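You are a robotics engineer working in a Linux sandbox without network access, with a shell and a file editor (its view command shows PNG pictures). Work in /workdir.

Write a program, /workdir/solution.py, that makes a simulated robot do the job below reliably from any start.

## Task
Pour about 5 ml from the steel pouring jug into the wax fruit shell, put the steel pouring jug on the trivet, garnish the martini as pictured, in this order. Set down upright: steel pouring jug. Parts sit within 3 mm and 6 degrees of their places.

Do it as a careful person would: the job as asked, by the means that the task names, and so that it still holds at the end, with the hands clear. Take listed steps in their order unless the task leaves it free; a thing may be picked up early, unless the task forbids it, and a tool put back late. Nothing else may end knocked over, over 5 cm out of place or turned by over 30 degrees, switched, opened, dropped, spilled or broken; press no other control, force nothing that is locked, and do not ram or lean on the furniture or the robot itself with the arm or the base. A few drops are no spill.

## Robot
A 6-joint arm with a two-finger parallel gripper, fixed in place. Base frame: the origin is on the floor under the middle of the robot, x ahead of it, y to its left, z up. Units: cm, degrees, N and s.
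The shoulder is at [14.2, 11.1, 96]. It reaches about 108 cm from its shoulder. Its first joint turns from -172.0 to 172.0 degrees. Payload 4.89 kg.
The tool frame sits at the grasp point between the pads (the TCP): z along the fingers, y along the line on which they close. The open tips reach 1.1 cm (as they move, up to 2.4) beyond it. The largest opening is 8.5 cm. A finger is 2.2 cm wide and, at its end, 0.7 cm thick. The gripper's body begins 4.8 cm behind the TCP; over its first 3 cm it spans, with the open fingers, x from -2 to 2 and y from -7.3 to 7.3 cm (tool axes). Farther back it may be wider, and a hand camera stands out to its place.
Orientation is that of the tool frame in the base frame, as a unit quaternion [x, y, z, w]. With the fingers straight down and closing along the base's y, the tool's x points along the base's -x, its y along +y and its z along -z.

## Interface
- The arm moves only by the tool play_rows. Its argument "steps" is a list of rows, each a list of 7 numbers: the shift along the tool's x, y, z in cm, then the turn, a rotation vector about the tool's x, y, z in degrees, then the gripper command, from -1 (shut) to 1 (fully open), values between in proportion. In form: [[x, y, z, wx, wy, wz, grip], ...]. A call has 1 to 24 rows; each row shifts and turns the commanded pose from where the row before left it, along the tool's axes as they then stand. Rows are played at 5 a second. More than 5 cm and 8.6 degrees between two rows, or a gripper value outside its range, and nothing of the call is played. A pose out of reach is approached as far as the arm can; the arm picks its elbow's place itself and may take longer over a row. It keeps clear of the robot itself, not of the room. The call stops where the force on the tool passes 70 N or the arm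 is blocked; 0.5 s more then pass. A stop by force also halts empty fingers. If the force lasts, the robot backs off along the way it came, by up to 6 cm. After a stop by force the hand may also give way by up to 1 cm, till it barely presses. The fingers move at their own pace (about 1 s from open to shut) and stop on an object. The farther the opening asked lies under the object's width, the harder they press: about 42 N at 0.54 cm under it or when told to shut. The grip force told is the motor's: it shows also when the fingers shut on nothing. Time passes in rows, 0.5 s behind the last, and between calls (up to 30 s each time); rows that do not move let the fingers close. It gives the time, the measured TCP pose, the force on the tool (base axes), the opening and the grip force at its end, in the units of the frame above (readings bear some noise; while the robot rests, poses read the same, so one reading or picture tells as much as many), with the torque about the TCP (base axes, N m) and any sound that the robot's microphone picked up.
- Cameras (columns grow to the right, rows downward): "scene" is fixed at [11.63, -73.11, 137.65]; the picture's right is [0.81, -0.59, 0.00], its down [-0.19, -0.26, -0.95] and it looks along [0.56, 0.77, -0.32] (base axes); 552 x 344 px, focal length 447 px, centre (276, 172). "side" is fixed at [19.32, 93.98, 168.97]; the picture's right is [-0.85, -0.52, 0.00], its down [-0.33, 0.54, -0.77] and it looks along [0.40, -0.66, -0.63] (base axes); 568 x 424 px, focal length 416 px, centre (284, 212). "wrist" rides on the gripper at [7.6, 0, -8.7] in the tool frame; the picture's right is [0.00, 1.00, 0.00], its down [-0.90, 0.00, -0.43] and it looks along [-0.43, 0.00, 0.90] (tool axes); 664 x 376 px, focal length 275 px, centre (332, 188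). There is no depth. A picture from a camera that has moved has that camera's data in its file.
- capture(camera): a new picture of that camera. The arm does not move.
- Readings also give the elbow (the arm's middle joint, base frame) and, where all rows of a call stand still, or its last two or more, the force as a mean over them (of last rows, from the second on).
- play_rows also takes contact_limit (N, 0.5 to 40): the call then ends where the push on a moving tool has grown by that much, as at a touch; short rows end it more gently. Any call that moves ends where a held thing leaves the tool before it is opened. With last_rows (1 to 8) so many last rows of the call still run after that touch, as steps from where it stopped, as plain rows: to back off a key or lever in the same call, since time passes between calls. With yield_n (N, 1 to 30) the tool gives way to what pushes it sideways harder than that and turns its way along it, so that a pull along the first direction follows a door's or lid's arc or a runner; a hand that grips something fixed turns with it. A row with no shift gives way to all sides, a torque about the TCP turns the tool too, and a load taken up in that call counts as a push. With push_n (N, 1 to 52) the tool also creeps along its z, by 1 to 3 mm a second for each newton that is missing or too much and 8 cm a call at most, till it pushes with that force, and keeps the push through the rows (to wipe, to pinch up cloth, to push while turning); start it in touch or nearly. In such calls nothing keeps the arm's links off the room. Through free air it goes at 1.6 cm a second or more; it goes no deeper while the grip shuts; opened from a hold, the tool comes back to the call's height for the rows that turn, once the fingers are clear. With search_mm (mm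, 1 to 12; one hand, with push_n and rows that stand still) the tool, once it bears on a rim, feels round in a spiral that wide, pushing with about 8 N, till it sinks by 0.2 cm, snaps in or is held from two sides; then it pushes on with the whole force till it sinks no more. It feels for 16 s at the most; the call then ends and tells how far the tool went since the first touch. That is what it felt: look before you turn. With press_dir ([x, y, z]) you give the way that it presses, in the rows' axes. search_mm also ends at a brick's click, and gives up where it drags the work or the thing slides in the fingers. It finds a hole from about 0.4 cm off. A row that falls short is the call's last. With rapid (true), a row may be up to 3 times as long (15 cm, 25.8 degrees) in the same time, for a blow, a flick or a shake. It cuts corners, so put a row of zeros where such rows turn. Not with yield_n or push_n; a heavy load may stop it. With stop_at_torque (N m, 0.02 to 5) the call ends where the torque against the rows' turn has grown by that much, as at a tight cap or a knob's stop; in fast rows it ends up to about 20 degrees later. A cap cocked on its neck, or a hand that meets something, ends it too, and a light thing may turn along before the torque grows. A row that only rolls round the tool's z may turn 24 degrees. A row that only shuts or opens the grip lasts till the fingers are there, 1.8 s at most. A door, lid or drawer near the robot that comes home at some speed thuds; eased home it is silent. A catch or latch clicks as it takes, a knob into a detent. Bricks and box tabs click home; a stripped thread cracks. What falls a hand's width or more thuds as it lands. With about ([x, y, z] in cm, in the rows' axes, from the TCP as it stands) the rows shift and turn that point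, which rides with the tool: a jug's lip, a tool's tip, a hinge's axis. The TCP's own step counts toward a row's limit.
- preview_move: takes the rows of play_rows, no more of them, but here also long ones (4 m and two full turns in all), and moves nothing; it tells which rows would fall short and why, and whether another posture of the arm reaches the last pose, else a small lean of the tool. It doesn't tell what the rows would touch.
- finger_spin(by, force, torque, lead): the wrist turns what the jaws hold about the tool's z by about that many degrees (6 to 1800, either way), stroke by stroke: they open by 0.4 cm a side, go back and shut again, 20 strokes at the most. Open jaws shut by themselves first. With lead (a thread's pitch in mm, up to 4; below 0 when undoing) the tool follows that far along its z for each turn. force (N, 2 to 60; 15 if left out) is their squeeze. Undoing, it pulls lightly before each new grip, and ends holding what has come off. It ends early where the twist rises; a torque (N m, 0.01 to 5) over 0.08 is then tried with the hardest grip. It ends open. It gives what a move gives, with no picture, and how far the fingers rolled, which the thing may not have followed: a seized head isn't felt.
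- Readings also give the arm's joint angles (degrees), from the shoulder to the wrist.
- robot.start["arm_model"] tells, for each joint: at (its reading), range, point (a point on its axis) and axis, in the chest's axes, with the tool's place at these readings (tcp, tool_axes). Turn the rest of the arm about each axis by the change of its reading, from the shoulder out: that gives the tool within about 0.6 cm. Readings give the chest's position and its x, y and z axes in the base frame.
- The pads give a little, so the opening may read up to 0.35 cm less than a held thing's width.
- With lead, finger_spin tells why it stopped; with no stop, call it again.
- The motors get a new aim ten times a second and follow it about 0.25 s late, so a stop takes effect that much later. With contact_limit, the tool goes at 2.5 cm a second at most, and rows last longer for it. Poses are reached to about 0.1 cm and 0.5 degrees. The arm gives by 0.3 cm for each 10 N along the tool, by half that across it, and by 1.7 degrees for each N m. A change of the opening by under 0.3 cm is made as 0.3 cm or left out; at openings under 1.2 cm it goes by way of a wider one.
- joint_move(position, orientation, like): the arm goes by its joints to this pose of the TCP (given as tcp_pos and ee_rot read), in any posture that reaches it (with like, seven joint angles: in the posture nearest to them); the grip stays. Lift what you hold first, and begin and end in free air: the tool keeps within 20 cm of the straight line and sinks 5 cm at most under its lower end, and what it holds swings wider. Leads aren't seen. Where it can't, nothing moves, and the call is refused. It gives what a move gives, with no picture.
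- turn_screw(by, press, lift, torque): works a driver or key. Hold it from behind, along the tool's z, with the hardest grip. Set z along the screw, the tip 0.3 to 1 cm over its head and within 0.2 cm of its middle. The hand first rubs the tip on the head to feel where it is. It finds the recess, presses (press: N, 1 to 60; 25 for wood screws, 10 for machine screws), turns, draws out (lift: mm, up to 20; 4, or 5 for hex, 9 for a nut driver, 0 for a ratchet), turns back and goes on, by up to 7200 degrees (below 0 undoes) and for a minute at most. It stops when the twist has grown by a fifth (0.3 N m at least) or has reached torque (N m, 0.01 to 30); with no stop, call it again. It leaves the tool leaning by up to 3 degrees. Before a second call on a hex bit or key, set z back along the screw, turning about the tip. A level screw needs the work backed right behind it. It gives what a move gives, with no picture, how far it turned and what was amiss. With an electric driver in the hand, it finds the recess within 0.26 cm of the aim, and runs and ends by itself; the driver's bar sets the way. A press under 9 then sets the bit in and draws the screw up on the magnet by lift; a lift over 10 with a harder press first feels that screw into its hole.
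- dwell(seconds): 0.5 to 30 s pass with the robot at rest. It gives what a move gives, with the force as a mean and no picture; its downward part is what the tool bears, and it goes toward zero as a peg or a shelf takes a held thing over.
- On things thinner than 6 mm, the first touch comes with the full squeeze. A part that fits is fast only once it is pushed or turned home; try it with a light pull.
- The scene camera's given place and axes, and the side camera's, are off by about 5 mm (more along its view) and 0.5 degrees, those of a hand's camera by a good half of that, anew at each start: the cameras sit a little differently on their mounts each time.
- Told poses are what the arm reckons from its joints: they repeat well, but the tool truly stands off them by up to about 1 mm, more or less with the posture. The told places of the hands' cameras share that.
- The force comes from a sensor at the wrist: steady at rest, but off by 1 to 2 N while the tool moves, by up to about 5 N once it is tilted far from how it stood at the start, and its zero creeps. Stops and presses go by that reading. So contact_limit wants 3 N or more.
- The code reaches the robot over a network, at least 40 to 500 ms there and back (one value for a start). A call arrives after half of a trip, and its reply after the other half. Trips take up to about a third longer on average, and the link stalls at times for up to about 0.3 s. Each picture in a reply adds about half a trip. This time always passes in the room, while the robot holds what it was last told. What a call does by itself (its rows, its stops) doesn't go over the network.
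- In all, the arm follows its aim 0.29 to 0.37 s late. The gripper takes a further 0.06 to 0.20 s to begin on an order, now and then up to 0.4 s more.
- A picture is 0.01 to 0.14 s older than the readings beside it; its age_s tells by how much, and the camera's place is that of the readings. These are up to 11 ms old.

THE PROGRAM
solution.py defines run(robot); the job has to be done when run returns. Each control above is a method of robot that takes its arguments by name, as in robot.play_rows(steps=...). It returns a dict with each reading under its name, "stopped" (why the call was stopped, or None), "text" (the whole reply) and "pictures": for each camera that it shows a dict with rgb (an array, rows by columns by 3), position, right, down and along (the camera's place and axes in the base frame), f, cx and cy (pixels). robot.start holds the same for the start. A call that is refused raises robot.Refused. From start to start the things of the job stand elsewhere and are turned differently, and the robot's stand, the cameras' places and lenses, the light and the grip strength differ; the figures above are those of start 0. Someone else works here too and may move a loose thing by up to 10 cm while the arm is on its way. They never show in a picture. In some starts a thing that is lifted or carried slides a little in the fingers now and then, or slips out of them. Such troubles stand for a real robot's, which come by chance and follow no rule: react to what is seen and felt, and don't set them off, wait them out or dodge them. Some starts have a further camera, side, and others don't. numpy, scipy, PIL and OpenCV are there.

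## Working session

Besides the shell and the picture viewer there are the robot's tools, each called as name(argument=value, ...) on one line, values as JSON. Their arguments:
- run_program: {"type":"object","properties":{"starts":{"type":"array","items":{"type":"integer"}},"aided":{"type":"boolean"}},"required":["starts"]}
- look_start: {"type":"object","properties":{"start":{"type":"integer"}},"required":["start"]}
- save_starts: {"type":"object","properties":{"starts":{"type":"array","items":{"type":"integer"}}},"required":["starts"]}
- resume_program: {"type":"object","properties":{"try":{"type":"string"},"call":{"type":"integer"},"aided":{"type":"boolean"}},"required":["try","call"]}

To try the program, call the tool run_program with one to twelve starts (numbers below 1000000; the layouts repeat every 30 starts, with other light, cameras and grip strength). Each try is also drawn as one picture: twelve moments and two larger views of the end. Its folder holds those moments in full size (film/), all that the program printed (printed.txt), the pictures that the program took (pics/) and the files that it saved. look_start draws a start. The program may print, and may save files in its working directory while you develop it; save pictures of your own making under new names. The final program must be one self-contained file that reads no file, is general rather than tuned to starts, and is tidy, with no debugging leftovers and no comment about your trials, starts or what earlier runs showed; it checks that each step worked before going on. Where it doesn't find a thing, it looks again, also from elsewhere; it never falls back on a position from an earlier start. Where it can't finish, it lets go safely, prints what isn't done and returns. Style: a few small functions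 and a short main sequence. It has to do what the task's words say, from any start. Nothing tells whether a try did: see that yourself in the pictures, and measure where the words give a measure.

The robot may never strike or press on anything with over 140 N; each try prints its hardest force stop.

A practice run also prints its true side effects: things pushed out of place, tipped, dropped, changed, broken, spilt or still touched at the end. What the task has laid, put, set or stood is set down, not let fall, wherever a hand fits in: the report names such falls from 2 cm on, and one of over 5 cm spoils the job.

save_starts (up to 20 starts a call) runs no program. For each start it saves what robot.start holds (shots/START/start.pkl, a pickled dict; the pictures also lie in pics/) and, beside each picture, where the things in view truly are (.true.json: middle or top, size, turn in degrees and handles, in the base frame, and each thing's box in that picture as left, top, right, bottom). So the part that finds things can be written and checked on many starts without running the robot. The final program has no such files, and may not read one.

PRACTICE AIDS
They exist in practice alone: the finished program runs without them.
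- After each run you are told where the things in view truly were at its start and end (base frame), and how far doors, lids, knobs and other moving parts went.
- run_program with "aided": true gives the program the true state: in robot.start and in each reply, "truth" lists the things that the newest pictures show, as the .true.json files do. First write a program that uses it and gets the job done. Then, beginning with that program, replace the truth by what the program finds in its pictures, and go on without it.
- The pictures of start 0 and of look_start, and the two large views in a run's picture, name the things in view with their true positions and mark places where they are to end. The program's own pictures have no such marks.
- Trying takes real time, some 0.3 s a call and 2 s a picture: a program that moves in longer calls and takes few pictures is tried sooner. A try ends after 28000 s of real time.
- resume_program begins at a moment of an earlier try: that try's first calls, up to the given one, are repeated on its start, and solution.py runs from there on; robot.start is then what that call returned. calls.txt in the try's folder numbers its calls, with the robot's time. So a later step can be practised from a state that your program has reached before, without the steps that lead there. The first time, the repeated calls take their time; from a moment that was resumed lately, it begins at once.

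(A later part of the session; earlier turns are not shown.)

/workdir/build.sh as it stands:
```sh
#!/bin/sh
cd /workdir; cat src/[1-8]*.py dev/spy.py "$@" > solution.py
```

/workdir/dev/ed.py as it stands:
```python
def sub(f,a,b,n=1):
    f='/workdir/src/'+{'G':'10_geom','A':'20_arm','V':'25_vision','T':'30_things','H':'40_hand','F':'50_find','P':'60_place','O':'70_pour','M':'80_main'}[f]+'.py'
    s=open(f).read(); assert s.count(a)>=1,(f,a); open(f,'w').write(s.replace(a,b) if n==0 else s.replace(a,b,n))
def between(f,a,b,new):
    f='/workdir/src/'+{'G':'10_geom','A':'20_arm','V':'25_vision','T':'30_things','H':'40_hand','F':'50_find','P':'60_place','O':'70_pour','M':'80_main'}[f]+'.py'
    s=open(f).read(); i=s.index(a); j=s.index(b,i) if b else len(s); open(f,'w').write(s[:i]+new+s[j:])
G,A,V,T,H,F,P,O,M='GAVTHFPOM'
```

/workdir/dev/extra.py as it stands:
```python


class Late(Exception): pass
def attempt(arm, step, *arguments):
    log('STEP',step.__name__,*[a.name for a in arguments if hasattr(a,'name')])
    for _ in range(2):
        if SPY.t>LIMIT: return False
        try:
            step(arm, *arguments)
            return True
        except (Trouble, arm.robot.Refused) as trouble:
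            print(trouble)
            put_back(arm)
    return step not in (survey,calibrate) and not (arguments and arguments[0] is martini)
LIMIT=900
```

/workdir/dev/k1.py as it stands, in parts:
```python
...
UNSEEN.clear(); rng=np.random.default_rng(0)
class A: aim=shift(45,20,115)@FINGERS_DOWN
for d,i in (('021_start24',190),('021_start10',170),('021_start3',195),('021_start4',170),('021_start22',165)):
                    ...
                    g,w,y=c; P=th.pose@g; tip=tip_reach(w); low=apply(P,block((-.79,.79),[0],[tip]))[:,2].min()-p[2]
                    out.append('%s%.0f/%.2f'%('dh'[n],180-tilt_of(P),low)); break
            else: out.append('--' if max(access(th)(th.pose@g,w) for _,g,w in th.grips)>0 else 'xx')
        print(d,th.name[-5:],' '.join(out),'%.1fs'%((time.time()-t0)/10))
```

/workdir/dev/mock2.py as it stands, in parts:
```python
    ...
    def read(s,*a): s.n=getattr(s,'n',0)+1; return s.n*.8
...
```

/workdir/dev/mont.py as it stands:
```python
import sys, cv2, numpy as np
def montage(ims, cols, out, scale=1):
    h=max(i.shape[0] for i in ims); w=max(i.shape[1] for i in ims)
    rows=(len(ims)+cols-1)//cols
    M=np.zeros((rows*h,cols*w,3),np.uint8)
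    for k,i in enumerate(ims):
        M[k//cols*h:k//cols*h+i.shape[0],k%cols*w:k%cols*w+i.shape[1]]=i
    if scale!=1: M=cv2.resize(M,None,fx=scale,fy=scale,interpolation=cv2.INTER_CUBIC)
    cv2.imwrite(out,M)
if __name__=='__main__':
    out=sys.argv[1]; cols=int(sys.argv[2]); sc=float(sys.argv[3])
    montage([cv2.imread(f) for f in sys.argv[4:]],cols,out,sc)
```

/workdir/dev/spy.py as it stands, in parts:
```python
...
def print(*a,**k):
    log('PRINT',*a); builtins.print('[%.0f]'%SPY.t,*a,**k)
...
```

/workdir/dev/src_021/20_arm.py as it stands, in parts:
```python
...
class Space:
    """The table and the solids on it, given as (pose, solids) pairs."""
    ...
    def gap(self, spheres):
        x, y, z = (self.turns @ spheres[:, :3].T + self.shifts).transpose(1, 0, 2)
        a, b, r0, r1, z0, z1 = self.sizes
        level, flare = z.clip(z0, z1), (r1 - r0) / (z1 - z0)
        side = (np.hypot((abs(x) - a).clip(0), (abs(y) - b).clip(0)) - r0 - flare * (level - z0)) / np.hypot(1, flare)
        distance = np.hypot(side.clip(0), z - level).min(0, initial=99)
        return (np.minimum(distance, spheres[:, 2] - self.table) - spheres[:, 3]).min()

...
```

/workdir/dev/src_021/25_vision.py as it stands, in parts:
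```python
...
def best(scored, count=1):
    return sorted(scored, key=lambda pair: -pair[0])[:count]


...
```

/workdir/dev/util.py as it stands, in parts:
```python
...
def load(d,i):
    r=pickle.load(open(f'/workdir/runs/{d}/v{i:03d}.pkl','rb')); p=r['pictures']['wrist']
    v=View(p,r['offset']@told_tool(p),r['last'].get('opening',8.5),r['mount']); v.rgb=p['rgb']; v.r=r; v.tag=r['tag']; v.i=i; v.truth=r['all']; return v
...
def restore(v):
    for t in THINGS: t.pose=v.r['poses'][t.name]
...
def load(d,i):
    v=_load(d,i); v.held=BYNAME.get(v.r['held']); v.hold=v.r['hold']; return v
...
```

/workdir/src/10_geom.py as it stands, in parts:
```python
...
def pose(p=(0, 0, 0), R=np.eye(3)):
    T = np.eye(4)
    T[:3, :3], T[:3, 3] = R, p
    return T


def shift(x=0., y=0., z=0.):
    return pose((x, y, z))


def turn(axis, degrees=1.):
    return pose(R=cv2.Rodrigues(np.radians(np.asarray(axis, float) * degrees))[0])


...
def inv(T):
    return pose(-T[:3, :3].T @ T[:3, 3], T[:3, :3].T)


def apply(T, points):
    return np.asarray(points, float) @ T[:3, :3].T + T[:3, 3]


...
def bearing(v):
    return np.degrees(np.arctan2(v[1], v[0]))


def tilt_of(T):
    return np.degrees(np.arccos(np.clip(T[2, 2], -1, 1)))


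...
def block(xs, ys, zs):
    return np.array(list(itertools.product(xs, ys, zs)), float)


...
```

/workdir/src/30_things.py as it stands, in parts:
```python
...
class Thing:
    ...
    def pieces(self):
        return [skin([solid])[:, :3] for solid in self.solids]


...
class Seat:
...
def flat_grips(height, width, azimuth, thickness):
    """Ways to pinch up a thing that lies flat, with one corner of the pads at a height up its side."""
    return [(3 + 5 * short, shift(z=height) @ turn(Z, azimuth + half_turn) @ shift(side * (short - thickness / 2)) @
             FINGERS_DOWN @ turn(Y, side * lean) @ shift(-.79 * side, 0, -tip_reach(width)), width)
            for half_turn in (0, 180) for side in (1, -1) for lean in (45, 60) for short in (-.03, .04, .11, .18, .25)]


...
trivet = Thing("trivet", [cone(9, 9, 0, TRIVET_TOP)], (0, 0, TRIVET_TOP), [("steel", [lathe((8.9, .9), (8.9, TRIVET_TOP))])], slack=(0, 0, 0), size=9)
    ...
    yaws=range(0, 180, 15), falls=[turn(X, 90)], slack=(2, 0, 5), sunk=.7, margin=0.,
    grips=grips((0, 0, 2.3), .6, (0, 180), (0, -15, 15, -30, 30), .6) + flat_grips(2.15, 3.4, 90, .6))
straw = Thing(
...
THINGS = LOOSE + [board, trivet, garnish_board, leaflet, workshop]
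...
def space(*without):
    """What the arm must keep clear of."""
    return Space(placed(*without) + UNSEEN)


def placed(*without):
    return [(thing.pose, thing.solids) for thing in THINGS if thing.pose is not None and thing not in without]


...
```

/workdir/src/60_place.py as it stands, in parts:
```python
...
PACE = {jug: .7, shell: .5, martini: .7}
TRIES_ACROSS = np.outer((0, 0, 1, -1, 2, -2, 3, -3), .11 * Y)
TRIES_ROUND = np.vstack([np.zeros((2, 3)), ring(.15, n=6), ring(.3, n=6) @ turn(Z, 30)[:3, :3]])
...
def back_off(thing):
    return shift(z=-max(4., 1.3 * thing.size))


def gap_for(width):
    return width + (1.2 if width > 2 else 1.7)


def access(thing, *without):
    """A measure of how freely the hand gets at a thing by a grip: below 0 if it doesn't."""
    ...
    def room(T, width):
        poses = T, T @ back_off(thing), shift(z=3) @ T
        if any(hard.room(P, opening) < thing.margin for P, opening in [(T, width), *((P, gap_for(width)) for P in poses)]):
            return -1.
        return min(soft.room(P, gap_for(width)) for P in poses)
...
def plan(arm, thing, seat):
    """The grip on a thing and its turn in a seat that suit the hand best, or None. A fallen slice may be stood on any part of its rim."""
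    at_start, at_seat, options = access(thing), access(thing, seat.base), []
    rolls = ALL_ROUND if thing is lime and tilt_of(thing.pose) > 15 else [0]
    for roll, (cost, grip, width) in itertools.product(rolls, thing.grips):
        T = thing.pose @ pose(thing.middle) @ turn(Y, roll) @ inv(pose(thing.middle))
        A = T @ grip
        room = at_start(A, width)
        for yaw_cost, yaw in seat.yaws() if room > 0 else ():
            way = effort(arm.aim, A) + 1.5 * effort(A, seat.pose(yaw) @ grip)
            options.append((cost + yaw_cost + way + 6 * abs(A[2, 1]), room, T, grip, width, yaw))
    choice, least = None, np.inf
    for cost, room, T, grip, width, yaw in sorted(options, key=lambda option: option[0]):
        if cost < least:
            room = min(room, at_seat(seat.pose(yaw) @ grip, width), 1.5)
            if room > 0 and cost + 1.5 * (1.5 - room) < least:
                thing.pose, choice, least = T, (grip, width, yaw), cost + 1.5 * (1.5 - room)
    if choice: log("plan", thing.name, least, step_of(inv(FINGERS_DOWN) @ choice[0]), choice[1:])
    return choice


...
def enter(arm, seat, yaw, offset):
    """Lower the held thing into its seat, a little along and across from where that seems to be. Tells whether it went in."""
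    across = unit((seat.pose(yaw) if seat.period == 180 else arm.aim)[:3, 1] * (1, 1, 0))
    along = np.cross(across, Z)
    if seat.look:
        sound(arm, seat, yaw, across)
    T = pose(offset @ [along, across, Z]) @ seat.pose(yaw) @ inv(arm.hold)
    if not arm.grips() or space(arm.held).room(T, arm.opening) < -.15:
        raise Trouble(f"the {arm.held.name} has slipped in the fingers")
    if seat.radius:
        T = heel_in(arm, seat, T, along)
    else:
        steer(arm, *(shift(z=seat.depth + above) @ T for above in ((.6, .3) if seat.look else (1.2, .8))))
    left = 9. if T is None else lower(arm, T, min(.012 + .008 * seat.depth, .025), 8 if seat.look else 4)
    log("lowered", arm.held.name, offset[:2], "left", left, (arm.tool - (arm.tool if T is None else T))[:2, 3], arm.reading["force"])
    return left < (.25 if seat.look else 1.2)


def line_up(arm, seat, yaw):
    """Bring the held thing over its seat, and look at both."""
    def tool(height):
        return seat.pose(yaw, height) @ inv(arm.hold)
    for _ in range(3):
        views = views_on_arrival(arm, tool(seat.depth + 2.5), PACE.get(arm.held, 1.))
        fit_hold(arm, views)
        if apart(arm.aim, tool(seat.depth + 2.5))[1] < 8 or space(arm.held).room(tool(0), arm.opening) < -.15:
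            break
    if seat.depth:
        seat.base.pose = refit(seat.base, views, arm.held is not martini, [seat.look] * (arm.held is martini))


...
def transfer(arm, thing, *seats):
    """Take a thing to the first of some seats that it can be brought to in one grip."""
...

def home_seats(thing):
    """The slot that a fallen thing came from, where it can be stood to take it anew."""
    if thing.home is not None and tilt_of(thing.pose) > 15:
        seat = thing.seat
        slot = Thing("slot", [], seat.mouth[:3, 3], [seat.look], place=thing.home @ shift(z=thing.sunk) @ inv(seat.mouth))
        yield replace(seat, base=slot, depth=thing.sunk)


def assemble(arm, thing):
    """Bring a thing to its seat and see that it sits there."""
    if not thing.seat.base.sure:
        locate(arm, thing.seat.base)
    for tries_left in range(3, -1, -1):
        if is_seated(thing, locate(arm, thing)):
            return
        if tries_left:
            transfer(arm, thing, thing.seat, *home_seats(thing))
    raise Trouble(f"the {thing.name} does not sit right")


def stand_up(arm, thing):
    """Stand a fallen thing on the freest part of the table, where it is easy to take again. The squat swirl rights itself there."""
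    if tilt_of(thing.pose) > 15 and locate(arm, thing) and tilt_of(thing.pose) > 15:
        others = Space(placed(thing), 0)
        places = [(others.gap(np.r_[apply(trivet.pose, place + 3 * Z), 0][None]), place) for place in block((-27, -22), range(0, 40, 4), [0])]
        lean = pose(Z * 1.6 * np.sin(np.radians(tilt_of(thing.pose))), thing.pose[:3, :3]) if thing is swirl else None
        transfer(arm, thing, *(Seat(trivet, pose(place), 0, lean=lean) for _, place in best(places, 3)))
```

```bash
cd /workdir && python - <<'EOF'
s=open('dev/k1.py').read()
s=s.replace("class A:","""def who(th,P,o): return min([(Space([(t.pose,t.solids)],0).room(P,o),t.name[:9]) for t in THINGS if t is not th and t.pose is not None]+[(Space([]).room(P,o),'table')])
def why(th,Ps): return '%.2f %s'%max(min(who(th,*a) for a in ((P,w),(P,gap_for(w)),(P@back_off(th),gap_for(w)))) for P,w in Ps)
class A:""")
s=s.replace("out.append('--' if max(access(th)(th.pose@g,w) for _,g,w in th.grips)>0 else 'xx')","""
                ok=[(g,w) for _,g,w in th.grips if access(th)(th.pose@g,w)>0]
                out.append('[-- %s]'%why(th,[(seat.pose(y)@g,w) for g,w in ok for y in (0,180)]) if ok else '[xx %s]'%why(th,[(th.pose@g,w) for _,g,w in th.grips]))""").replace("out.append('%s%.0f/%.2f'%('dh'[n],180-tilt_of(P),low))","out.append('dh'[n])").replace("print(d,th.name[-5:],","print(d,th.name[-5:],'home z %.2f tilt %.1f'%(th.home[2,3],tilt_of(th.home)),")
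open('dev/k3.py','w').write(s)
EOF
OMP_NUM_THREADS=1 python dev/k3.py
```

```text
021_start24  sign home z 90.40 tilt 0.3 h h [xx -0.08 wax fruit] [-- -0.42 table] [xx -9.00 garnish b] h h h h h 0.2s
021_start24 slice home z 90.70 tilt 0.2 h h h h h h h h h h 2.1s
021_start24 straw home z 90.20 tilt 0.5 d [xx -0.06 martini c] d d d d d d d [xx -0.64 martini c] 0.3s
021_start10  sign home z 90.40 tilt 0.4 h [xx -1.95 martini c] h [xx -0.05 striped w] [-- -0.39 table] [xx -1.71 martini c] h [xx -1.43 martini c] h [xx -0.05 martini c] 0.3s
021_start10 slice home z 90.70 tilt 0.6 [-- -2.69 martini c] [-- -2.69 martini c] [xx -0.45 wax fruit] [-- -2.69 martini c] [xx -0.43 wax fruit] [-- -2.69 martini c] [xx -0.48 wax fruit] [-- -2.69 martini c] [-- -2.69 martini c] [xx -3.46 martini c] 1.7s
021_start10 straw home z 90.20 tilt 0.4 d [xx -0.83 name sign] [xx -0.48 wax fruit] d d d [xx -0.48 wax fruit] [xx -9.00 garnish b] d d 0.5s
021_start3  sign home z 90.40 tilt 0.9 [xx -0.48 wax fruit] [xx -9.00 garnish b] d [xx -9.00 garnish b] d d [xx -0.09 wax fruit] [xx -9.00 garnish b] d d 0.2s
021_start3 slice home z 90.70 tilt 0.1 h h h h h h h h h h 1.5s
021_start3 straw home z 90.20 tilt 0.5 d d d [xx -9.00 garnish b] [xx -0.48 wax fruit] [xx -9.00 garnish b] d [xx -9.00 garnish b] d [xx -2.05 martini c] 0.3s
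021_start4  sign home z 90.40 tilt 0.4 [xx -0.40 wax fruit] d [xx -0.43 wax fruit] d [xx -0.43 wax fruit] d d d d d 0.2s
021_start4 slice home z 90.70 tilt 0.1 [xx -0.48 wax fruit] [-- -5.09 martini c] [-- -4.20 martini c] [-- -4.20 martini c] [xx -0.43 wax fruit] [-- -4.20 martini c] [-- -4.20 martini c] [-- -4.20 martini c] [-- -4.20 martini c] [-- -5.09 martini c] 1.9s
021_start4 straw home z 90.20 tilt 0.9 [xx -4.77 table] d [xx -0.48 wax fruit] [xx -0.74 garnish b] d d d [xx -0.74 garnish b] d d 0.5s
021_start22  sign home z 90.40 tilt 0.1 [xx -0.48 wax fruit] d d [xx -9.00 garnish b] d [xx -9.00 garnish b] d d [xx -0.43 wax fruit] d 0.2s
021_start22 slice home z 90.70 tilt 0.4 h h h h h h h h h h 1.6s
021_start22 straw home z 90.20 tilt 0.4 d d d d d d d [xx -0.04 wax lime ] d [xx -9.00 garnish b] 0.3s
```

```bash
cd /workdir && cat > /tmp/e.py <<'EOF'
exec(open('dev/ed.py').read())
sub(T,'[(3 + 5 * short, ','[(3 + 5 * short + 2 * (lean == 90), ')
sub(T,'for lean in (45, 60) for short','for lean in (45, 60, 90) for short')
sub(T,'flat_grips(2.15,','flat_grips(2.2,')
sub(P,'at_seat(seat.pose(yaw) @ grip, width), 1.5)','at_seat(seat.pose(yaw, NEARLY_HOME * bool(seat.look)) @ grip, width), 1.5)')
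sub(P,'TRIES_ACROSS = ','NEARLY_HOME = .25\nTRIES_ACROSS = ')
sub(P,'(.25 if seat.look else 1.2)','(NEARLY_HOME if seat.look else 1.2)')
sub(P,'space(arm.held).room(T, arm.opening) < -.15','space(arm.held).room(T, arm.opening) < -.15 - NEARLY_HOME')
sub(P,'space(arm.held).room(tool(0), arm.opening) < -.15','space(arm.held).room(tool(0), arm.opening) < -.15 - NEARLY_HOME')
between(P,'def home_seats(','def assemble(','''def free_seats(thing, lean=None, period=15):
    """Places on the freest parts of the table."""
    others = Space(placed(thing), 0)
    places = [(others.gap(np.r_[apply(trivet.pose, place + 3 * Z), 0][None]), place) for place in block((-27, -22), range(0, 40, 4), [0])]
    return [Seat(trivet, pose(place), 0, period, lean=lean) for _, place in best(places, 3)]


def halfway_seats(thing):
    """Where a thing that has fallen out of the hand is easier to take: in the slot it came from, or laid with its top toward the robot."""
    if thing.home is not None and tilt_of(thing.pose) > 15:
        seat, fall = thing.seat, thing.falls[0]
        slot = Thing("slot", [], seat.mouth[:3, 3], [seat.look], place=thing.home @ shift(z=thing.sunk) @ inv(seat.mouth))
        yield replace(seat, base=slot, depth=thing.sunk)
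        lying = turn(Z, 180 - bearing(fall[:, 2])) @ fall @ inv(pose(thing.middle))
        yield from free_seats(thing, shift(z=-apply(lying, np.vstack(thing.pieces()))[:, 2].min()) @ lying, 360)


''')
sub(P,'home_seats(','halfway_seats(')
between(P,'''        others = Space(placed(thing), 0)
        places''',None,'''        lean = pose(Z * 1.6 * np.sin(np.radians(tilt_of(thing.pose))), thing.pose[:3, :3]) if thing is swirl else None
        transfer(arm, thing, *free_seats(thing, lean))
''')
EOF
python /tmp/e.py && sed -i 's/home_seats/halfway_seats/; s/.dh.\[n\]/"dhlll"[n]/' dev/k3.py && OMP_NUM_THREADS=1 python dev/k3.py; python - <<'EOF'
exec(open('/workdir/dev/util.py').read())
for d in('021_start10','021_start3'):
    v=load(d,100); restore(v); print(trivet.pose[:3])
EOF
```

```text
021_start24  sign home z 90.40 tilt 0.3 h h l l l h h h h h 0.2s
021_start24 slice home z 90.70 tilt 0.2 d d d d d d d d d d 1.6s
021_start24 straw home z 90.20 tilt 0.5 d d d d d d d d d d 0.2s
021_start10  sign home z 90.40 tilt 0.4 h l h l l l h l h l 0.1s
021_start10 slice home z 90.70 tilt 0.6 d d [xx -0.45 wax fruit] d d d [xx -0.46 wax fruit] d d d 1.6s
021_start10 straw home z 90.20 tilt 0.4 d d [xx -0.48 wax fruit] d d d [xx -0.48 wax fruit] d d d 0.5s
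021_start3  sign home z 90.40 tilt 0.9 [xx -0.48 wax fruit] [xx -9.00 garnish b] d l d d l l d d 0.2s
021_start3 slice home z 90.70 tilt 0.1 d d d d d d d d d d 1.4s
021_start3 straw home z 90.20 tilt 0.5 d d d d [xx -0.48 wax fruit] d d d d d 0.2s
021_start4  sign home z 90.40 tilt 0.4 [xx -0.40 wax fruit] d [xx -0.43 wax fruit] d [xx -0.43 wax fruit] d d d d d 0.3s
021_start4 slice home z 90.70 tilt 0.1 l d d d d d d d d d 1.3s
021_start4 straw home z 90.20 tilt 0.9 d d [xx -0.48 wax fruit] d d d d d d d 0.3s
021_start22  sign home z 90.40 tilt 0.1 [xx -0.38 wax fruit] d d l d l d d [xx -0.43 wax fruit] d 0.2s
021_start22 slice home z 90.70 tilt 0.4 d d d d d d d d d d 1.3s
021_start22 straw home z 90.20 tilt 0.4 d d d d d d d [xx -0.04 wax lime ] d d 0.3s
[[  1.     -0.     -0.     71.565]
 [  0.      1.     -0.    -24.484]
 [  0.      0.      1.     90.   ]]
[[  1.      0.     -0.     86.421]
 [ -0.      1.     -0.    -24.44 ]
 [  0.      0.      1.     90.   ]]
```

```bash
cd /workdir && OMP_NUM_THREADS=1 timeout 500 python dev/mock2.py 4 7 25 29; ./build.sh dev/extra.py dev/exp1.py; python -m pyflakes solution.py 2>&1 | head
```

```text
start 4 t 580 pics 178 cpu 17 !Done.
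start 7 t 542 pics 166 cpu 14 !Done.
start 25 t 540 pics 169 cpu 11 !Done.
start 29 t 523 pics 166 cpu 12 !Done.
python3.13: No module named pyflakes
```

run_program(starts=[2,6,11,12,16,18,19,21,23,25,28,29], aided=true)

```text
start 2: the program ran to its end; ended at 856 s after 572 calls; force stops 0; side effects: none; picture: runs/022_start2/film.png
truly, at the start (base frame, cm): steel pouring jug middle [63.6, -21.1, 97.8], turned 32.0 degrees; wax fruit shell middle [62.8, 0.3, 91.1], turned -73.0 degrees; trivet top [86.5, -34.5, 91.8], turned -90.0 degrees; serving board middle [63.4, 18.1, 90.9], turned -97.0 degrees; martini candle middle [72.1, 50.3, 99.9], turned 79.0 degrees; shot glass candle middle [62.8, 50.6, 95.6], turned 86.0 degrees; wax cream swirl middle [73.1, 41.6, 92.4], turned 83.0 degrees; name sign middle [56.7, 41.3, 92.4], turned -93.0 degrees; wax jasmine blossom middle [57.2, 50.3, 92.3], turned -93.0 degrees; wax lime slice middle [59.1, 56.7, 92.4], turned -93.0 degrees; striped wax straw middle [73.5, 38.3, 94.2], turned -93.0 degrees; garnish board middle [65.6, 47.3, 90.7], turned -93.0 degrees
truly, at the end (base frame, cm): steel pouring jug middle [63.6, -21.1, 97.8], turned 32.0 degrees; wax fruit shell middle [62.8, 0.3, 91.1], turned -73.0 degrees; trivet top [86.5, -34.5, 91.8], turned -90.0 degrees; serving board middle [63.1, 18.1, 90.9], turned -95.0 degrees; martini candle middle [64.7, 23.9, 99.8], turned -93.0 degrees; shot glass candle middle [70.0, 43.2, 95.6], turned 109.0 degrees; wax cream swirl middle [73.2, 41.6, 92.4], turned 83.0 degrees; name sign middle [58.2, 11.0, 92.8], turned -95.0 degrees; wax jasmine blossom middle [57.3, 50.3, 92.3], turned -93.0 degrees; wax lime slice middle [57.7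, 40.3, 91.7], turned -23.0 degrees; striped wax straw middle [67.6, 25.0, 109.3], turned 100.0 degrees; garnish board middle [65.6, 47.3, 90.7], turned -93.0 degrees; martini leaflet middle [91.5, 34.6, 103.3], turned -87.0 degrees
truly, parts that move: kitchen scale tare button slides from 0 (shut) to 2 (open) mm: -0 at the start, -0 to -0 on the way, -0 at the end; hot plate dial turns from 0 (shut) to 240 (open) degrees: 0 at the start, 0 to 0 on the way, 0 at the end; garland stem turns from 0 (shut) to 70 (open) degrees: 0.6 at the start, 0.6 to 0.6 on the way, 0.6 at the end; garland stem turns from 0 (shut) to 70 (open) degrees: 0 at the start, 0 to 0 on the way, 0 at the end
[837] the fingers missed the wax lime slice
[856] the fingers missed the wax lime slice

start 6: the program ran to its end; ended at 894 s after 453 calls; force stops 0; side effects: none; picture: runs/022_start6/film.png
truly, at the start (base frame, cm): steel pouring jug middle [65.5, -14.0, 97.8], turned 92.0 degrees; wax fruit shell middle [61.8, -1.5, 91.1], turned -74.0 degrees; trivet top [81.5, -34.5, 91.8], turned -90.0 degrees; serving board middle [59.2, 16.3, 90.9], turned 147.0 degrees; martini candle middle [67.5, 59.8, 99.9], turned -116.0 degrees; shot glass candle middle [57.2, 39.2, 95.6], turned -159.0 degrees; wax cream swirl middle [47.2, 60.1, 91.7], turned 179.0 degrees; name sign middle [52.3, 43.0, 92.4], turned -90.0 degrees; wax jasmine blossom middle [52.3, 52.0, 92.3], turned -90.0 degrees; wax lime slice middle [53.8, 58.5, 92.4], turned -90.0 degrees; striped wax straw middle [69.3, 41.0, 94.2], turned -90.0 degrees
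truly, at the end (base frame, cm): steel pouring jug middle [65.5, -14.0, 97.8], turned 92.0 degrees; wax fruit shell middle [61.8, -1.5, 91.1], turned -74.0 degrees; trivet top [81.5, -34.5, 91.8], turned -90.0 degrees; serving board middle [59.2, 16.0, 90.9], turned 145.0 degrees; martini candle middle [63.5, 11.5, 99.8], turned 149.0 degrees; shot glass candle middle [57.2, 39.2, 95.6], turned -159.0 degrees; wax cream swirl middle [47.2, 60.1, 91.7], turned 179.0 degrees; name sign middle [56.2, -12.3, 90.1], turned 0.0 degrees; wax jasmine blossom middle [52.3, 52.0, 92.3], turned -90.0 degrees; wax lime slice middle [53.8, 58.5, 92.4], turned -90.0 degrees; striped wax straw middle [63.0, 8.4, 109.3], turned 149.0 degrees; martini leaflet middle [85.2, 25.3, 103.3], turned -91.0 degrees; waxy teaspoon middle [82.1, -2.5, 90.7], turned -1.0 degrees; garnish board middle [60.8, 49.5, 90.7], turned -90.0 degrees
truly, parts that move: kitchen scale tare button slides from 0 (shut) to 2 (open) mm: -0 at the start, -0 to -0 on the way, -0 at the end; hot plate dial turns from 0 (shut) to 240 (open) degrees: 0 at the start, 0 to 0 on the way, 0 at the end
[602] no way to get hold of the name sign
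[610] no way to get hold of the name sign
[791] the striped wax straw was not found

start 11: the program ran to its end; ended at 818 s after 484 calls; force stops 0; side effects: none; picture: runs/022_start11/film.png
truly, at the start (base frame, cm): steel pouring jug middle [64.1, -9.1, 97.8], turned 63.0 degrees; wax fruit shell middle [62.4, 6.4, 91.1], turned -80.0 degrees; trivet top [81.5, -29.5, 91.8], turned -90.0 degrees; serving board middle [59.0, 25.3, 90.9], turned 24.0 degrees; martini candle middle [63.0, 63.7, 99.9], turned 87.0 degrees; shot glass candle middle [63.5, 49.7, 95.6], turned 165.0 degrees; wax cream swirl middle [54.3, 42.3, 91.8], turned -26.0 degrees; name sign middle [51.6, 49.0, 92.4], turned -92.0 degrees; wax jasmine blossom middle [52.0, 58.0, 92.3], turned -92.0 degrees; wax lime slice middle [53.7, 64.4, 92.4], turned -92.0 degrees; striped wax straw middle [68.5, 46.3, 94.2], turned -92.0 degrees
truly, at the end (base frame, cm): steel pouring jug middle [64.1, -9.1, 97.8], turned 63.0 degrees; wax fruit shell middle [62.4, 6.4, 91.1], turned -80.0 degrees; trivet top [81.5, -29.5, 91.8], turned -90.0 degrees; serving board middle [59.1, 25.2, 90.9], turned 26.0 degrees; martini candle middle [53.1, 23.6, 99.8], turned 19.0 degrees; shot glass candle middle [63.7, 49.9, 95.6], turned 165.0 degrees; wax cream swirl middle [54.4, 42.3, 91.7], turned -30.0 degrees; name sign middle [67.7, 24.7, 92.8], turned -154.0 degrees; wax jasmine blossom middle [52.2, 58.1, 92.3], turned -92.0 degrees; wax lime slice middle [51.1, 21.9, 108.2], turned -162.0 degrees; striped wax straw middle [51.1, 25.8, 109.3], turned -95.0 degrees
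truly, parts that move: kitchen scale tare button slides from 0 (shut) to 2 (open) mm: -0 at the start, -0 to -0 on the way, -0 at the end

start 12: the program ran to its end; ended at 948 s after 530 calls; force stops 0; side effects: none; picture: runs/022_start12/film.png
truly, at the start (base frame, cm): steel pouring jug middle [58.1, -5.8, 97.8], turned 67.0 degrees; wax fruit shell middle [52.6, 16.1, 91.1], turned -72.0 degrees; trivet top [76.5, -19.5, 91.8], turned -90.0 degrees; serving board middle [54.7, 37.2, 90.9], turned -2.0 degrees; martini candle middle [60.9, 71.9, 99.9], turned 11.0 degrees; shot glass candle middle [65.4, 59.9, 95.6], turned 102.0 degrees; wax cream swirl middle [48.4, 50.7, 91.7], turned -19.0 degrees; name sign middle [47.5, 57.5, 92.4], turned -90.0 degrees; wax jasmine blossom middle [43.8, 63.9, 91.5], turned -91.0 degrees; wax lime slice middle [49.0, 73.0, 92.4], turned -90.0 degrees; striped wax straw middle [64.5, 55.5, 94.2], turned -90.0 degrees
truly, at the end (base frame, cm): steel pouring jug middle [58.1, -5.8, 97.8], turned 67.0 degrees; wax fruit shell middle [52.6, 16.1, 91.1], turned -72.0 degrees; trivet top [76.5, -19.5, 91.8], turned -90.0 degrees; serving board middle [54.8, 36.8, 90.9], turned -2.0 degrees; martini candle middle [48.9, 38.0, 99.8], turned -1.0 degrees; shot glass candle middle [65.4, 59.9, 95.6], turned 102.0 degrees; wax cream swirl middle [48.4, 50.7, 91.7], turned -19.0 degrees; name sign middle [54.9, 53.7, 91.5], turned 4.0 degrees; wax jasmine blossom middle [43.8, 63.9, 91.5], turned -91.0 degrees; wax lime slice middle [47.5, 37.5, 108.0], turned 7.0 degrees; striped wax straw middle [47.8, 40.8, 109.3], turned 44.0 degrees; garnish board middle [56.0, 64.0, 90.7], turned -90.0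 degrees; martini leaflet middle [80.1, 46.7, 103.3], turned -88.0 degrees
truly, parts that move: hot plate dial turns from 0 (shut) to 240 (open) degrees: 0 at the start, 0 to 0 on the way, 0 at the end; kitchen scale tare button slides from 0 (shut) to 2 (open) mm: -0 at the start, -0 to -0 on the way, -0 at the end
[567] the fingers missed the name sign
[589] the fingers missed the name sign
[945] the wax lime slice has slipped in the fingers

start 16: the program ran to its end; ended at 865 s after 532 calls; force stops 0; side effects: none; picture: runs/022_start16/film.png
truly, at the start (base frame, cm): steel pouring jug middle [56.3, -15.4, 97.8], turned 90.0 degrees; wax fruit shell middle [63.6, 3.3, 91.1], turned -86.0 degrees; trivet top [81.5, -34.5, 91.8], turned -90.0 degrees; serving board middle [64.7, 20.3, 90.9], turned -99.0 degrees; martini candle middle [62.6, 59.5, 99.9], turned 118.0 degrees; shot glass candle middle [56.3, 43.6, 95.6], turned 119.0 degrees; wax cream swirl middle [48.0, 49.2, 92.4], turned -21.0 degrees; name sign middle [49.5, 42.5, 92.4], turned -91.0 degrees; wax jasmine blossom middle [52.2, 36.8, 91.5], turned -66.0 degrees; wax lime slice middle [51.3, 58.0, 92.4], turned -91.0 degrees; striped wax straw middle [66.4, 40.2, 94.2], turned -91.0 degrees
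truly, at the end (base frame, cm): steel pouring jug middle [56.3, -15.4, 97.8], turned 90.0 degrees; wax fruit shell middle [63.6, 3.3, 91.1], turned -86.0 degrees; trivet top [81.5, -34.5, 91.8], turned -90.0 degrees; serving board middle [64.6, 20.4, 90.9], turned -98.0 degrees; martini candle middle [66.7, 26.3, 99.8], turned -96.0 degrees; shot glass candle middle [56.4, 43.4, 95.6], turned 120.0 degrees; wax cream swirl middle [48.0, 48.9, 92.4], turned -21.0 degrees; name sign middle [55.3, 61.7, 91.1], turned -18.0 degrees; wax jasmine blossom middle [52.3, 36.6, 91.5], turned -67.0 degrees; wax lime slice middle [51.2, 57.7, 92.4], turned -91.0 degrees; striped wax straw middle [62.3, 49.8, 91.7], turned 126.0 degrees; garnish board middle [58.1, 48.6, 90.7], turned -91.0 degrees; kitchen scale tare button middle [74.4, 67.5, 91.9], slid to -0.0 (shut 0.0, open 0.2); kitchen scale middle [83.0, 73.0, 90.9], turned -90.0 degrees; martini leaflet middle [87.9, 28.3, 103.3], turned -86.0 degrees; cocktail glass candle middle [105.6, 38.3, 100.3], turned -90.0 degrees
truly, parts that move: kitchen scale tare button slides from 0 (shut) to 2 (open) mm: -0 at the start, -0 to -0 on the way, -0 at the end
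[506] the arm was held up on its way
[678] the name sign does not go in
[768] the martini candle is not where it was
[832] the martini candle is not where it was

start 18: the program crashed; ended at 518 s after 277 calls; force stops 0; side effects: none; picture: runs/022_start18/film.png
truly, at the start (base frame, cm): steel pouring jug middle [67.3, -6.1, 97.8], turned 13.0 degrees; wax fruit shell middle [64.2, 10.0, 91.1], turned -76.0 degrees; trivet top [81.5, -24.5, 91.8], turned -90.0 degrees; serving board middle [58.6, 28.5, 90.9], turned 75.0 degrees; martini candle middle [64.1, 69.7, 99.9], turned -111.0 degrees; shot glass candle middle [57.3, 54.6, 95.6], turned -118.0 degrees; wax cream swirl middle [67.8, 54.6, 92.4], turned 82.0 degrees; name sign middle [52.5, 52.5, 92.4], turned -90.0 degrees; wax jasmine blossom middle [48.8, 65.7, 91.5], turned -44.0 degrees; wax lime slice middle [54.0, 68.0, 92.4], turned -90.0 degrees; striped wax straw middle [69.5, 50.5, 94.2], turned -90.0 degrees
truly, at the end (base frame, cm): steel pouring jug middle [67.3, -6.1, 97.8], turned 13.0 degrees; wax fruit shell middle [64.2, 10.0, 91.1], turned -76.0 degrees; trivet top [81.5, -24.5, 91.8], turned -90.0 degrees; serving board middle [58.3, 28.1, 90.9], turned 74.0 degrees; martini candle middle [55.5, 22.5, 99.8], turned 77.0 degrees; shot glass candle middle [57.3, 54.6, 95.6], turned -118.0 degrees; wax cream swirl middle [67.8, 54.6, 92.4], turned 83.0 degrees; name sign middle [66.0, 58.1, 91.5], turned 2.0 degrees; wax jasmine blossom middle [48.8, 65.7, 91.5], turned -44.0 degrees; wax lime slice middle [54.0, 68.0, 92.4], turned -90.0 degrees; striped wax straw middle [69.5, 50.5, 94.2], turned -90.0 degrees; garnish board middle [61.0, 59.0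, 90.7], turned -90.0 degrees; kitchen scale tare button middle [74.4, 77.5, 91.9], slid to -0.0 (shut 0.0, open 0.2); martini leaflet middle [86.8, 43.7, 103.3], turned -85.0 degrees; kitchen scale middle [83.0, 83.0, 90.9], turned -90.0 degrees; cocktail glass candle middle [105.6, 48.3, 100.3], turned -90.0 degrees
truly, parts that move: kitchen scale tare button slides from 0 (shut) to 2 (open) mm: -0 at the start, -0 to -0 on the way, -0 at the end
[508] the arm was held up on its way
Traceback (most recent call last):
  File "solution.py", line 1440, in run
    if not attempt(arm, *step): break
           ~~~~~~~^^^^^^^^^^^^
  File "solution.py", line 1396, in attempt
    step(arm, *arguments)
    ~~~~^^^^^^^^^^^^^^^^^
  File "solution.py", line 1407, in trials
    locate(arm, thing); grip, width, yaw = plan(arm, thing, thing.seat); pick(arm, thing, grip, width)
                        ^^^^^^^^^^^^^^^^
TypeError: cannot unpack non-iterable NoneType object

start 19: the program ran to its end; ended at 829 s after 511 calls; force stops 0; side effects: none; picture: runs/022_start19/film.png
truly, at the start (base frame, cm): steel pouring jug middle [58.2, -7.5, 97.8], turned -166.0 degrees; wax fruit shell middle [55.1, 7.9, 91.1], turned -71.0 degrees; trivet top [76.5, -29.5, 91.8], turned -90.0 degrees; serving board middle [52.5, 25.3, 90.9], turned 173.0 degrees; martini candle middle [61.0, 55.3, 99.9], turned -81.0 degrees; shot glass candle middle [54.2, 44.3, 95.6], turned 45.0 degrees; wax cream swirl middle [50.6, 59.9, 92.4], turned 176.0 degrees; name sign middle [45.3, 48.4, 92.4], turned -93.0 degrees; wax jasmine blossom middle [45.7, 57.4, 92.3], turned -93.0 degrees; wax lime slice middle [47.6, 63.8, 92.4], turned -93.0 degrees; striped wax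 straw middle [62.2, 45.6, 94.2], turned -93.0 degrees
truly, at the end (base frame, cm): steel pouring jug middle [58.2, -7.5, 97.8], turned -166.0 degrees; wax fruit shell middle [55.1, 7.9, 91.1], turned -71.0 degrees; trivet top [76.5, -29.5, 91.8], turned -90.0 degrees; serving board middle [52.8, 25.3, 90.9], turned 173.0 degrees; martini candle middle [58.7, 23.4, 99.8], turned 173.0 degrees; shot glass candle middle [54.2, 44.3, 95.6], turned 45.0 degrees; wax cream swirl middle [50.6, 59.9, 92.4], turned 176.0 degrees; name sign middle [45.8, 30.3, 92.8], turned -7.0 degrees; wax jasmine blossom middle [45.7, 57.4, 92.3], turned -93.0 degrees; wax lime slice middle [61.3, 24.2, 108.2], turned 173.0 degrees; striped wax straw middle [54.6, 58.0, 91.7], turned 125.0 degrees
truly, parts that move: kitchen scale tare button slides from 0 (shut) to 2 (open) mm: -0 at the start, -0 to -0 on the way, -0 at the end
[624] the martini candle is not where it was
[694] the martini candle is not where it was

start 21: the program ran to its end; ended at 826 s after 525 calls; force stops 0; side effects: none; picture: runs/022_start21/film.png
truly, at the start (base frame, cm): steel pouring jug middle [62.3, -13.6, 97.8], turned 112.0 degrees; wax fruit shell middle [62.2, -0.2, 91.1], turned -84.0 degrees; trivet top [86.5, -34.5, 91.8], turned -90.0 degrees; serving board middle [65.5, 19.2, 90.9], turned 78.0 degrees; martini candle middle [71.5, 54.5, 99.9], turned -90.0 degrees; shot glass candle middle [76.4, 44.6, 95.6], turned 2.0 degrees; wax cream swirl middle [69.9, 46.1, 92.4], turned 1.0 degrees; name sign middle [57.5, 42.5, 92.4], turned -90.0 degrees; wax jasmine blossom middle [63.2, 36.7, 92.0], turned 97.0 degrees; wax lime slice middle [59.0, 58.0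, 92.4], turned -90.0 degrees; striped wax straw middle [74.5, 40.5, 94.2], turned -90.0 degrees
truly, at the end (base frame, cm): steel pouring jug middle [62.3, -13.6, 97.8], turned 112.0 degrees; wax fruit shell middle [62.2, -0.2, 91.1], turned -84.0 degrees; trivet top [86.5, -34.5, 91.8], turned -90.0 degrees; serving board middle [65.4, 19.4, 90.9], turned 79.0 degrees; martini candle middle [63.1, 13.9, 99.8], turned 83.0 degrees; shot glass candle middle [76.5, 44.9, 95.6], turned 3.0 degrees; wax cream swirl middle [69.6, 46.4, 92.4], turned 4.0 degrees; name sign middle [71.0, 26.0, 92.8], turned 80.0 degrees; wax jasmine blossom middle [65.0, 34.4, 91.0], turned 28.0 degrees; wax lime slice middle [59.7, 7.7, 91.5], turned -101.0 degrees; striped wax straw middle [65.2, 41.3, 91.7], turned -63.0 degrees
truly, parts that move: kitchen scale tare button slides from 0 (shut) to 2 (open) mm: -0 at the start, -0 to -0 on the way, -0 at the end; garland stem turns from 0 (shut) to 70 (open) degrees: 0 at the start, 0 to 0 on the way, 0 at the end
[761] the fingers missed the striped wax straw
[778] the fingers missed the striped wax straw
[813] no way to get hold of the wax lime slice
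[820] no way to get hold of the wax lime slice

start 23: the program ran to its end; ended at 878 s after 480 calls; force stops 0; side effects: none; picture: runs/022_start23/film.png
truly, at the start (base frame, cm): steel pouring jug middle [46.3, -5.2, 97.8], turned 142.0 degrees; wax fruit shell middle [48.7, 10.2, 91.1], turned -132.0 degrees; trivet top [71.5, -24.5, 91.8], turned -90.0 degrees; serving board middle [47.5, 35.4, 90.9], turned 168.0 degrees; martini candle middle [54.4, 70.3, 99.9], turned -13.0 degrees; shot glass candle middle [48.4, 50.8, 95.6], turned -116.0 degrees; wax cream swirl middle [38.3, 65.0, 91.8], turned 166.0 degrees; name sign middle [42.9, 53.4, 92.4], turned -90.0 degrees; wax jasmine blossom middle [37.2, 58.9, 91.0], turned -106.0 degrees; wax lime slice middle [44.3, 68.9, 92.4], turned -90.0 degrees; striped wax straw middle [59.9, 51.5, 94.2], turned -90.0 degrees
truly, at the end (base frame, cm): steel pouring jug middle [46.3, -5.2, 97.8], turned 142.0 degrees; wax fruit shell middle [48.7, 10.2, 91.1], turned -132.0 degrees; trivet top [71.5, -24.5, 91.8], turned -90.0 degrees; serving board middle [47.8, 35.1, 90.9], turned 168.0 degrees; martini candle middle [53.5, 32.7, 99.8], turned 167.0 degrees; shot glass candle middle [48.4, 50.8, 95.6], turned -116.0 degrees; wax cream swirl middle [38.3, 65.0, 91.8], turned 165.0 degrees; name sign middle [41.3, 40.8, 92.8], turned -12.0 degrees; wax jasmine blossom middle [37.2, 58.9, 91.0], turned -106.0 degrees; wax lime slice middle [50.9, 63.9, 93.1], turned -130.0 degrees; striped wax straw middle [53.8, 47.9, 91.7], turned 170.0 degrees; garnish board middle [51.4, 60.0, 90.7], turned -90.0 degrees; kitchen scale tare button middle [64.4, 77.5, 91.9], slid to -0.0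 (shut 0.0, open 0.2); kitchen scale middle [73.0, 83.0, 90.9], turned -90.0 degrees; martini leaflet middle [77.0, 36.8, 103.3], turned -88.0 degrees
truly, parts that move: hot plate dial turns from 0 (shut) to 240 (open) degrees: 0 at the start, 0 to 0 on the way, 0 at the end; kitchen scale tare button slides from 0 (shut) to 2 (open) mm: -0 at the start, -0 to -0 on the way, -0 at the end
[842] no way to get hold of the striped wax straw
[848] no way to get hold of the striped wax straw

start 25: the program ran to its end; ended at 962 s after 615 calls; force stops 0; side effects: none; picture: runs/022_start25/film.png
truly, at the start (base frame, cm): steel pouring jug middle [58.4, -4.1, 97.8], turned -54.0 degrees; wax fruit shell middle [57.1, 9.3, 91.1], turned -81.0 degrees; trivet top [76.5, -24.5, 91.8], turned -90.0 degrees; serving board middle [53.3, 28.4, 90.9], turned -75.0 degrees; martini candle middle [59.4, 69.3, 99.9], turned 78.0 degrees; shot glass candle middle [65.3, 42.5, 92.1], turned -165.0 degrees; wax cream swirl middle [64.3, 54.2, 92.4], turned 67.0 degrees; name sign middle [47.5, 52.5, 92.4], turned -90.0 degrees; wax jasmine blossom middle [43.9, 66.3, 91.5], turned -119.0 degrees; wax lime slice middle [49.0, 68.0, 92.4], turned -90.0 degrees; striped wax straw middle [64.5, 50.5, 94.2], turned -90.0 degrees
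truly, at the end (base frame, cm): steel pouring jug middle [58.4, -4.1, 97.8], turned -54.0 degrees; wax fruit shell middle [57.1, 9.3, 91.1], turned -81.0 degrees; trivet top [76.5, -24.5, 91.8], turned -90.0 degrees; serving board middle [52.9, 27.9, 90.9], turned -73.0 degrees; martini candle middle [52.3, 34.0, 99.8], turned -72.0 degrees; shot glass candle middle [65.2, 42.5, 92.1], turned -164.0 degrees; wax cream swirl middle [64.5, 54.3, 92.4], turned 67.0 degrees; name sign middle [51.0, 19.5, 92.8], turned -73.0 degrees; wax jasmine blossom middle [44.0, 66.3, 91.5], turned -119.0 degrees; wax lime slice middle [48.6, 53.9, 91.7], turned 135.0 degrees; striped wax straw middle [54.6, 36.1, 109.3], turned 169.0 degrees; garnish board middle [56.2, 59.0, 90.7], turned -90.0 degrees; martini leaflet middle [79.8, 46.4, 103.3], turned -91.0 degrees; kitchen scale tare button middle [69.4, 77.5, 91.9], slid to -0.0 (shut 0.0, open 0.2); kitchen scale middle [78.0, 83.0, 90.9], turned -90.0 degrees
truly, parts that move: hot plate dial turns from 0 (shut) to 240 (open) degrees: 0 at the start, 0 to 0 on the way, 0 at the end; kitchen scale tare button slides from 0 (shut) to 2 (open) mm: -0 at the start, -0 to -0 on the way, -0 at the end
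[760] the wax lime slice did not come up
[932] the wax lime slice does not go in

start 28: the program ran to its end; ended at 730 s after 459 calls; force stops 0; side effects: none; picture: runs/022_start28/film.png
truly, at the start (base frame, cm): steel pouring jug middle [62.8, -11.7, 97.8], turned 12.0 degrees; wax fruit shell middle [61.7, 2.6, 91.1], turned -73.0 degrees; trivet top [81.5, -34.5, 91.8], turned -90.0 degrees; serving board middle [58.0, 22.5, 90.9], turned -89.0 degrees; martini candle middle [63.6, 52.2, 99.9], turned 132.0 degrees; shot glass candle middle [63.2, 40.5, 95.6], turned -138.0 degrees; wax cream swirl middle [48.5, 38.3, 92.4], turned -167.0 degrees; name sign middle [51.6, 42.4, 92.4], turned -86.0 degrees; wax jasmine blossom middle [47.1, 61.8, 91.0], turned -144.0 degrees; wax lime slice middle [52.0, 58.0, 92.4], turned -86.0 degrees; striped wax straw middle [68.7, 41.6, 94.2], turned -86.0 degrees
truly, at the end (base frame, cm): steel pouring jug middle [62.8, -11.7, 97.8], turned 12.0 degrees; wax fruit shell middle [61.7, 2.6, 91.1], turned -73.0 degrees; trivet top [81.5, -34.5, 91.8], turned -90.0 degrees; serving board middle [57.6, 23.0, 90.9], turned -89.0 degrees; martini candle middle [58.7, 29.1, 99.8], turned -89.0 degrees; shot glass candle middle [63.2, 40.5, 95.6], turned -138.0 degrees; wax cream swirl middle [48.5, 38.3, 92.4], turned -167.0 degrees; name sign middle [59.7, -18.6, 90.1], turned -101.0 degrees; wax jasmine blossom middle [47.1, 61.8, 91.0], turned -144.0 degrees; wax lime slice middle [57.6, 31.6, 108.2], turned -89.0 degrees; striped wax straw middle [61.4, 30.4, 109.3], turned -16.0 degrees
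truly, parts that move: kitchen scale tare button slides from 0 (shut) to 2 (open) mm: -0 at the start, -0 to -0 on the way, -0 at the end; hot plate dial turns from 0 (shut) to 240 (open) degrees: 0 at the start, 0 to 0 on the way, 0 at the end
[523] no way to get hold of the name sign
[529] no way to get hold of the name sign

start 29: the program ran to its end; ended at 997 s after 549 calls; force stops 0; side effects: none; picture: runs/022_start29/film.png
truly, at the start (base frame, cm): steel pouring jug middle [54.6, -1.5, 97.8], turned 24.0 degrees; wax fruit shell middle [57.2, 15.9, 91.1], turned -114.0 degrees; trivet top [76.5, -19.5, 91.8], turned -90.0 degrees; serving board middle [56.4, 33.6, 90.9], turned 80.0 degrees; martini candle middle [59.5, 68.9, 99.9], turned -15.0 degrees; shot glass candle middle [55.1, 58.5, 95.6], turned 27.0 degrees; wax cream swirl middle [42.3, 61.1, 91.6], turned 33.0 degrees; name sign middle [47.5, 57.5, 92.4], turned -90.0 degrees; wax jasmine blossom middle [42.0, 70.7, 91.0], turned 37.0 degrees; wax lime slice middle [49.0, 73.0, 92.4], turned -90.0 degrees; striped wax straw middle [64.5, 55.5, 94.2], turned -90.0 degrees
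truly, at the end (base frame, cm): steel pouring jug middle [54.6, -1.5, 97.8], turned 24.0 degrees; wax fruit shell middle [57.2, 15.9, 91.1], turned -114.0 degrees; trivet top [76.5, -19.5, 91.8], turned -90.0 degrees; serving board middle [56.4, 34.0, 90.9], turned 80.0 degrees; martini candle middle [54.2, 28.4, 99.8], turned 76.0 degrees; shot glass candle middle [55.1, 58.5, 95.6], turned 27.0 degrees; wax cream swirl middle [42.2, 61.2, 91.6], turned 33.0 degrees; name sign middle [56.0, 9.2, 90.1], turned -139.0 degrees; wax jasmine blossom middle [42.0, 70.7, 91.0], turned 37.0 degrees; wax lime slice middle [49.0, 73.0, 92.4], turned -90.0 degrees; striped wax straw middle [42.8, 24.4, 90.3], turned -61.0 degrees; waxy teaspoon middle [77.1, 12.5, 90.7], turned -1.0 degrees; martini leaflet middle [81.9, 50.7, 103.3], turned -96.0 degrees; garnish board middle [56.0, 64.0, 90.7], turned -90.0 degrees
truly, parts that move: hot plate dial turns from 0 (shut) to 240 (open) degrees: 0 at the start, 0 to 0 on the way, 0 at the end; kitchen scale tare button slides from 0 (shut) to 2 (open) mm: -0 at the start, -0 to -0 on the way, -0 at the end; garland stem turns from 0 (shut) to 70 (open) degrees: 0.6 at the start, 0.6 to 0.6 on the way, 0.6 at the end; garland stem turns from 0 (shut) to 70 (open) degrees: 0 at the start, 0 to 0 on the way, 0 at the end
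[603] no way to get hold of the name sign
[611] no way to get hold of the name sign
[996] no way to get hold of the striped wax straw
```

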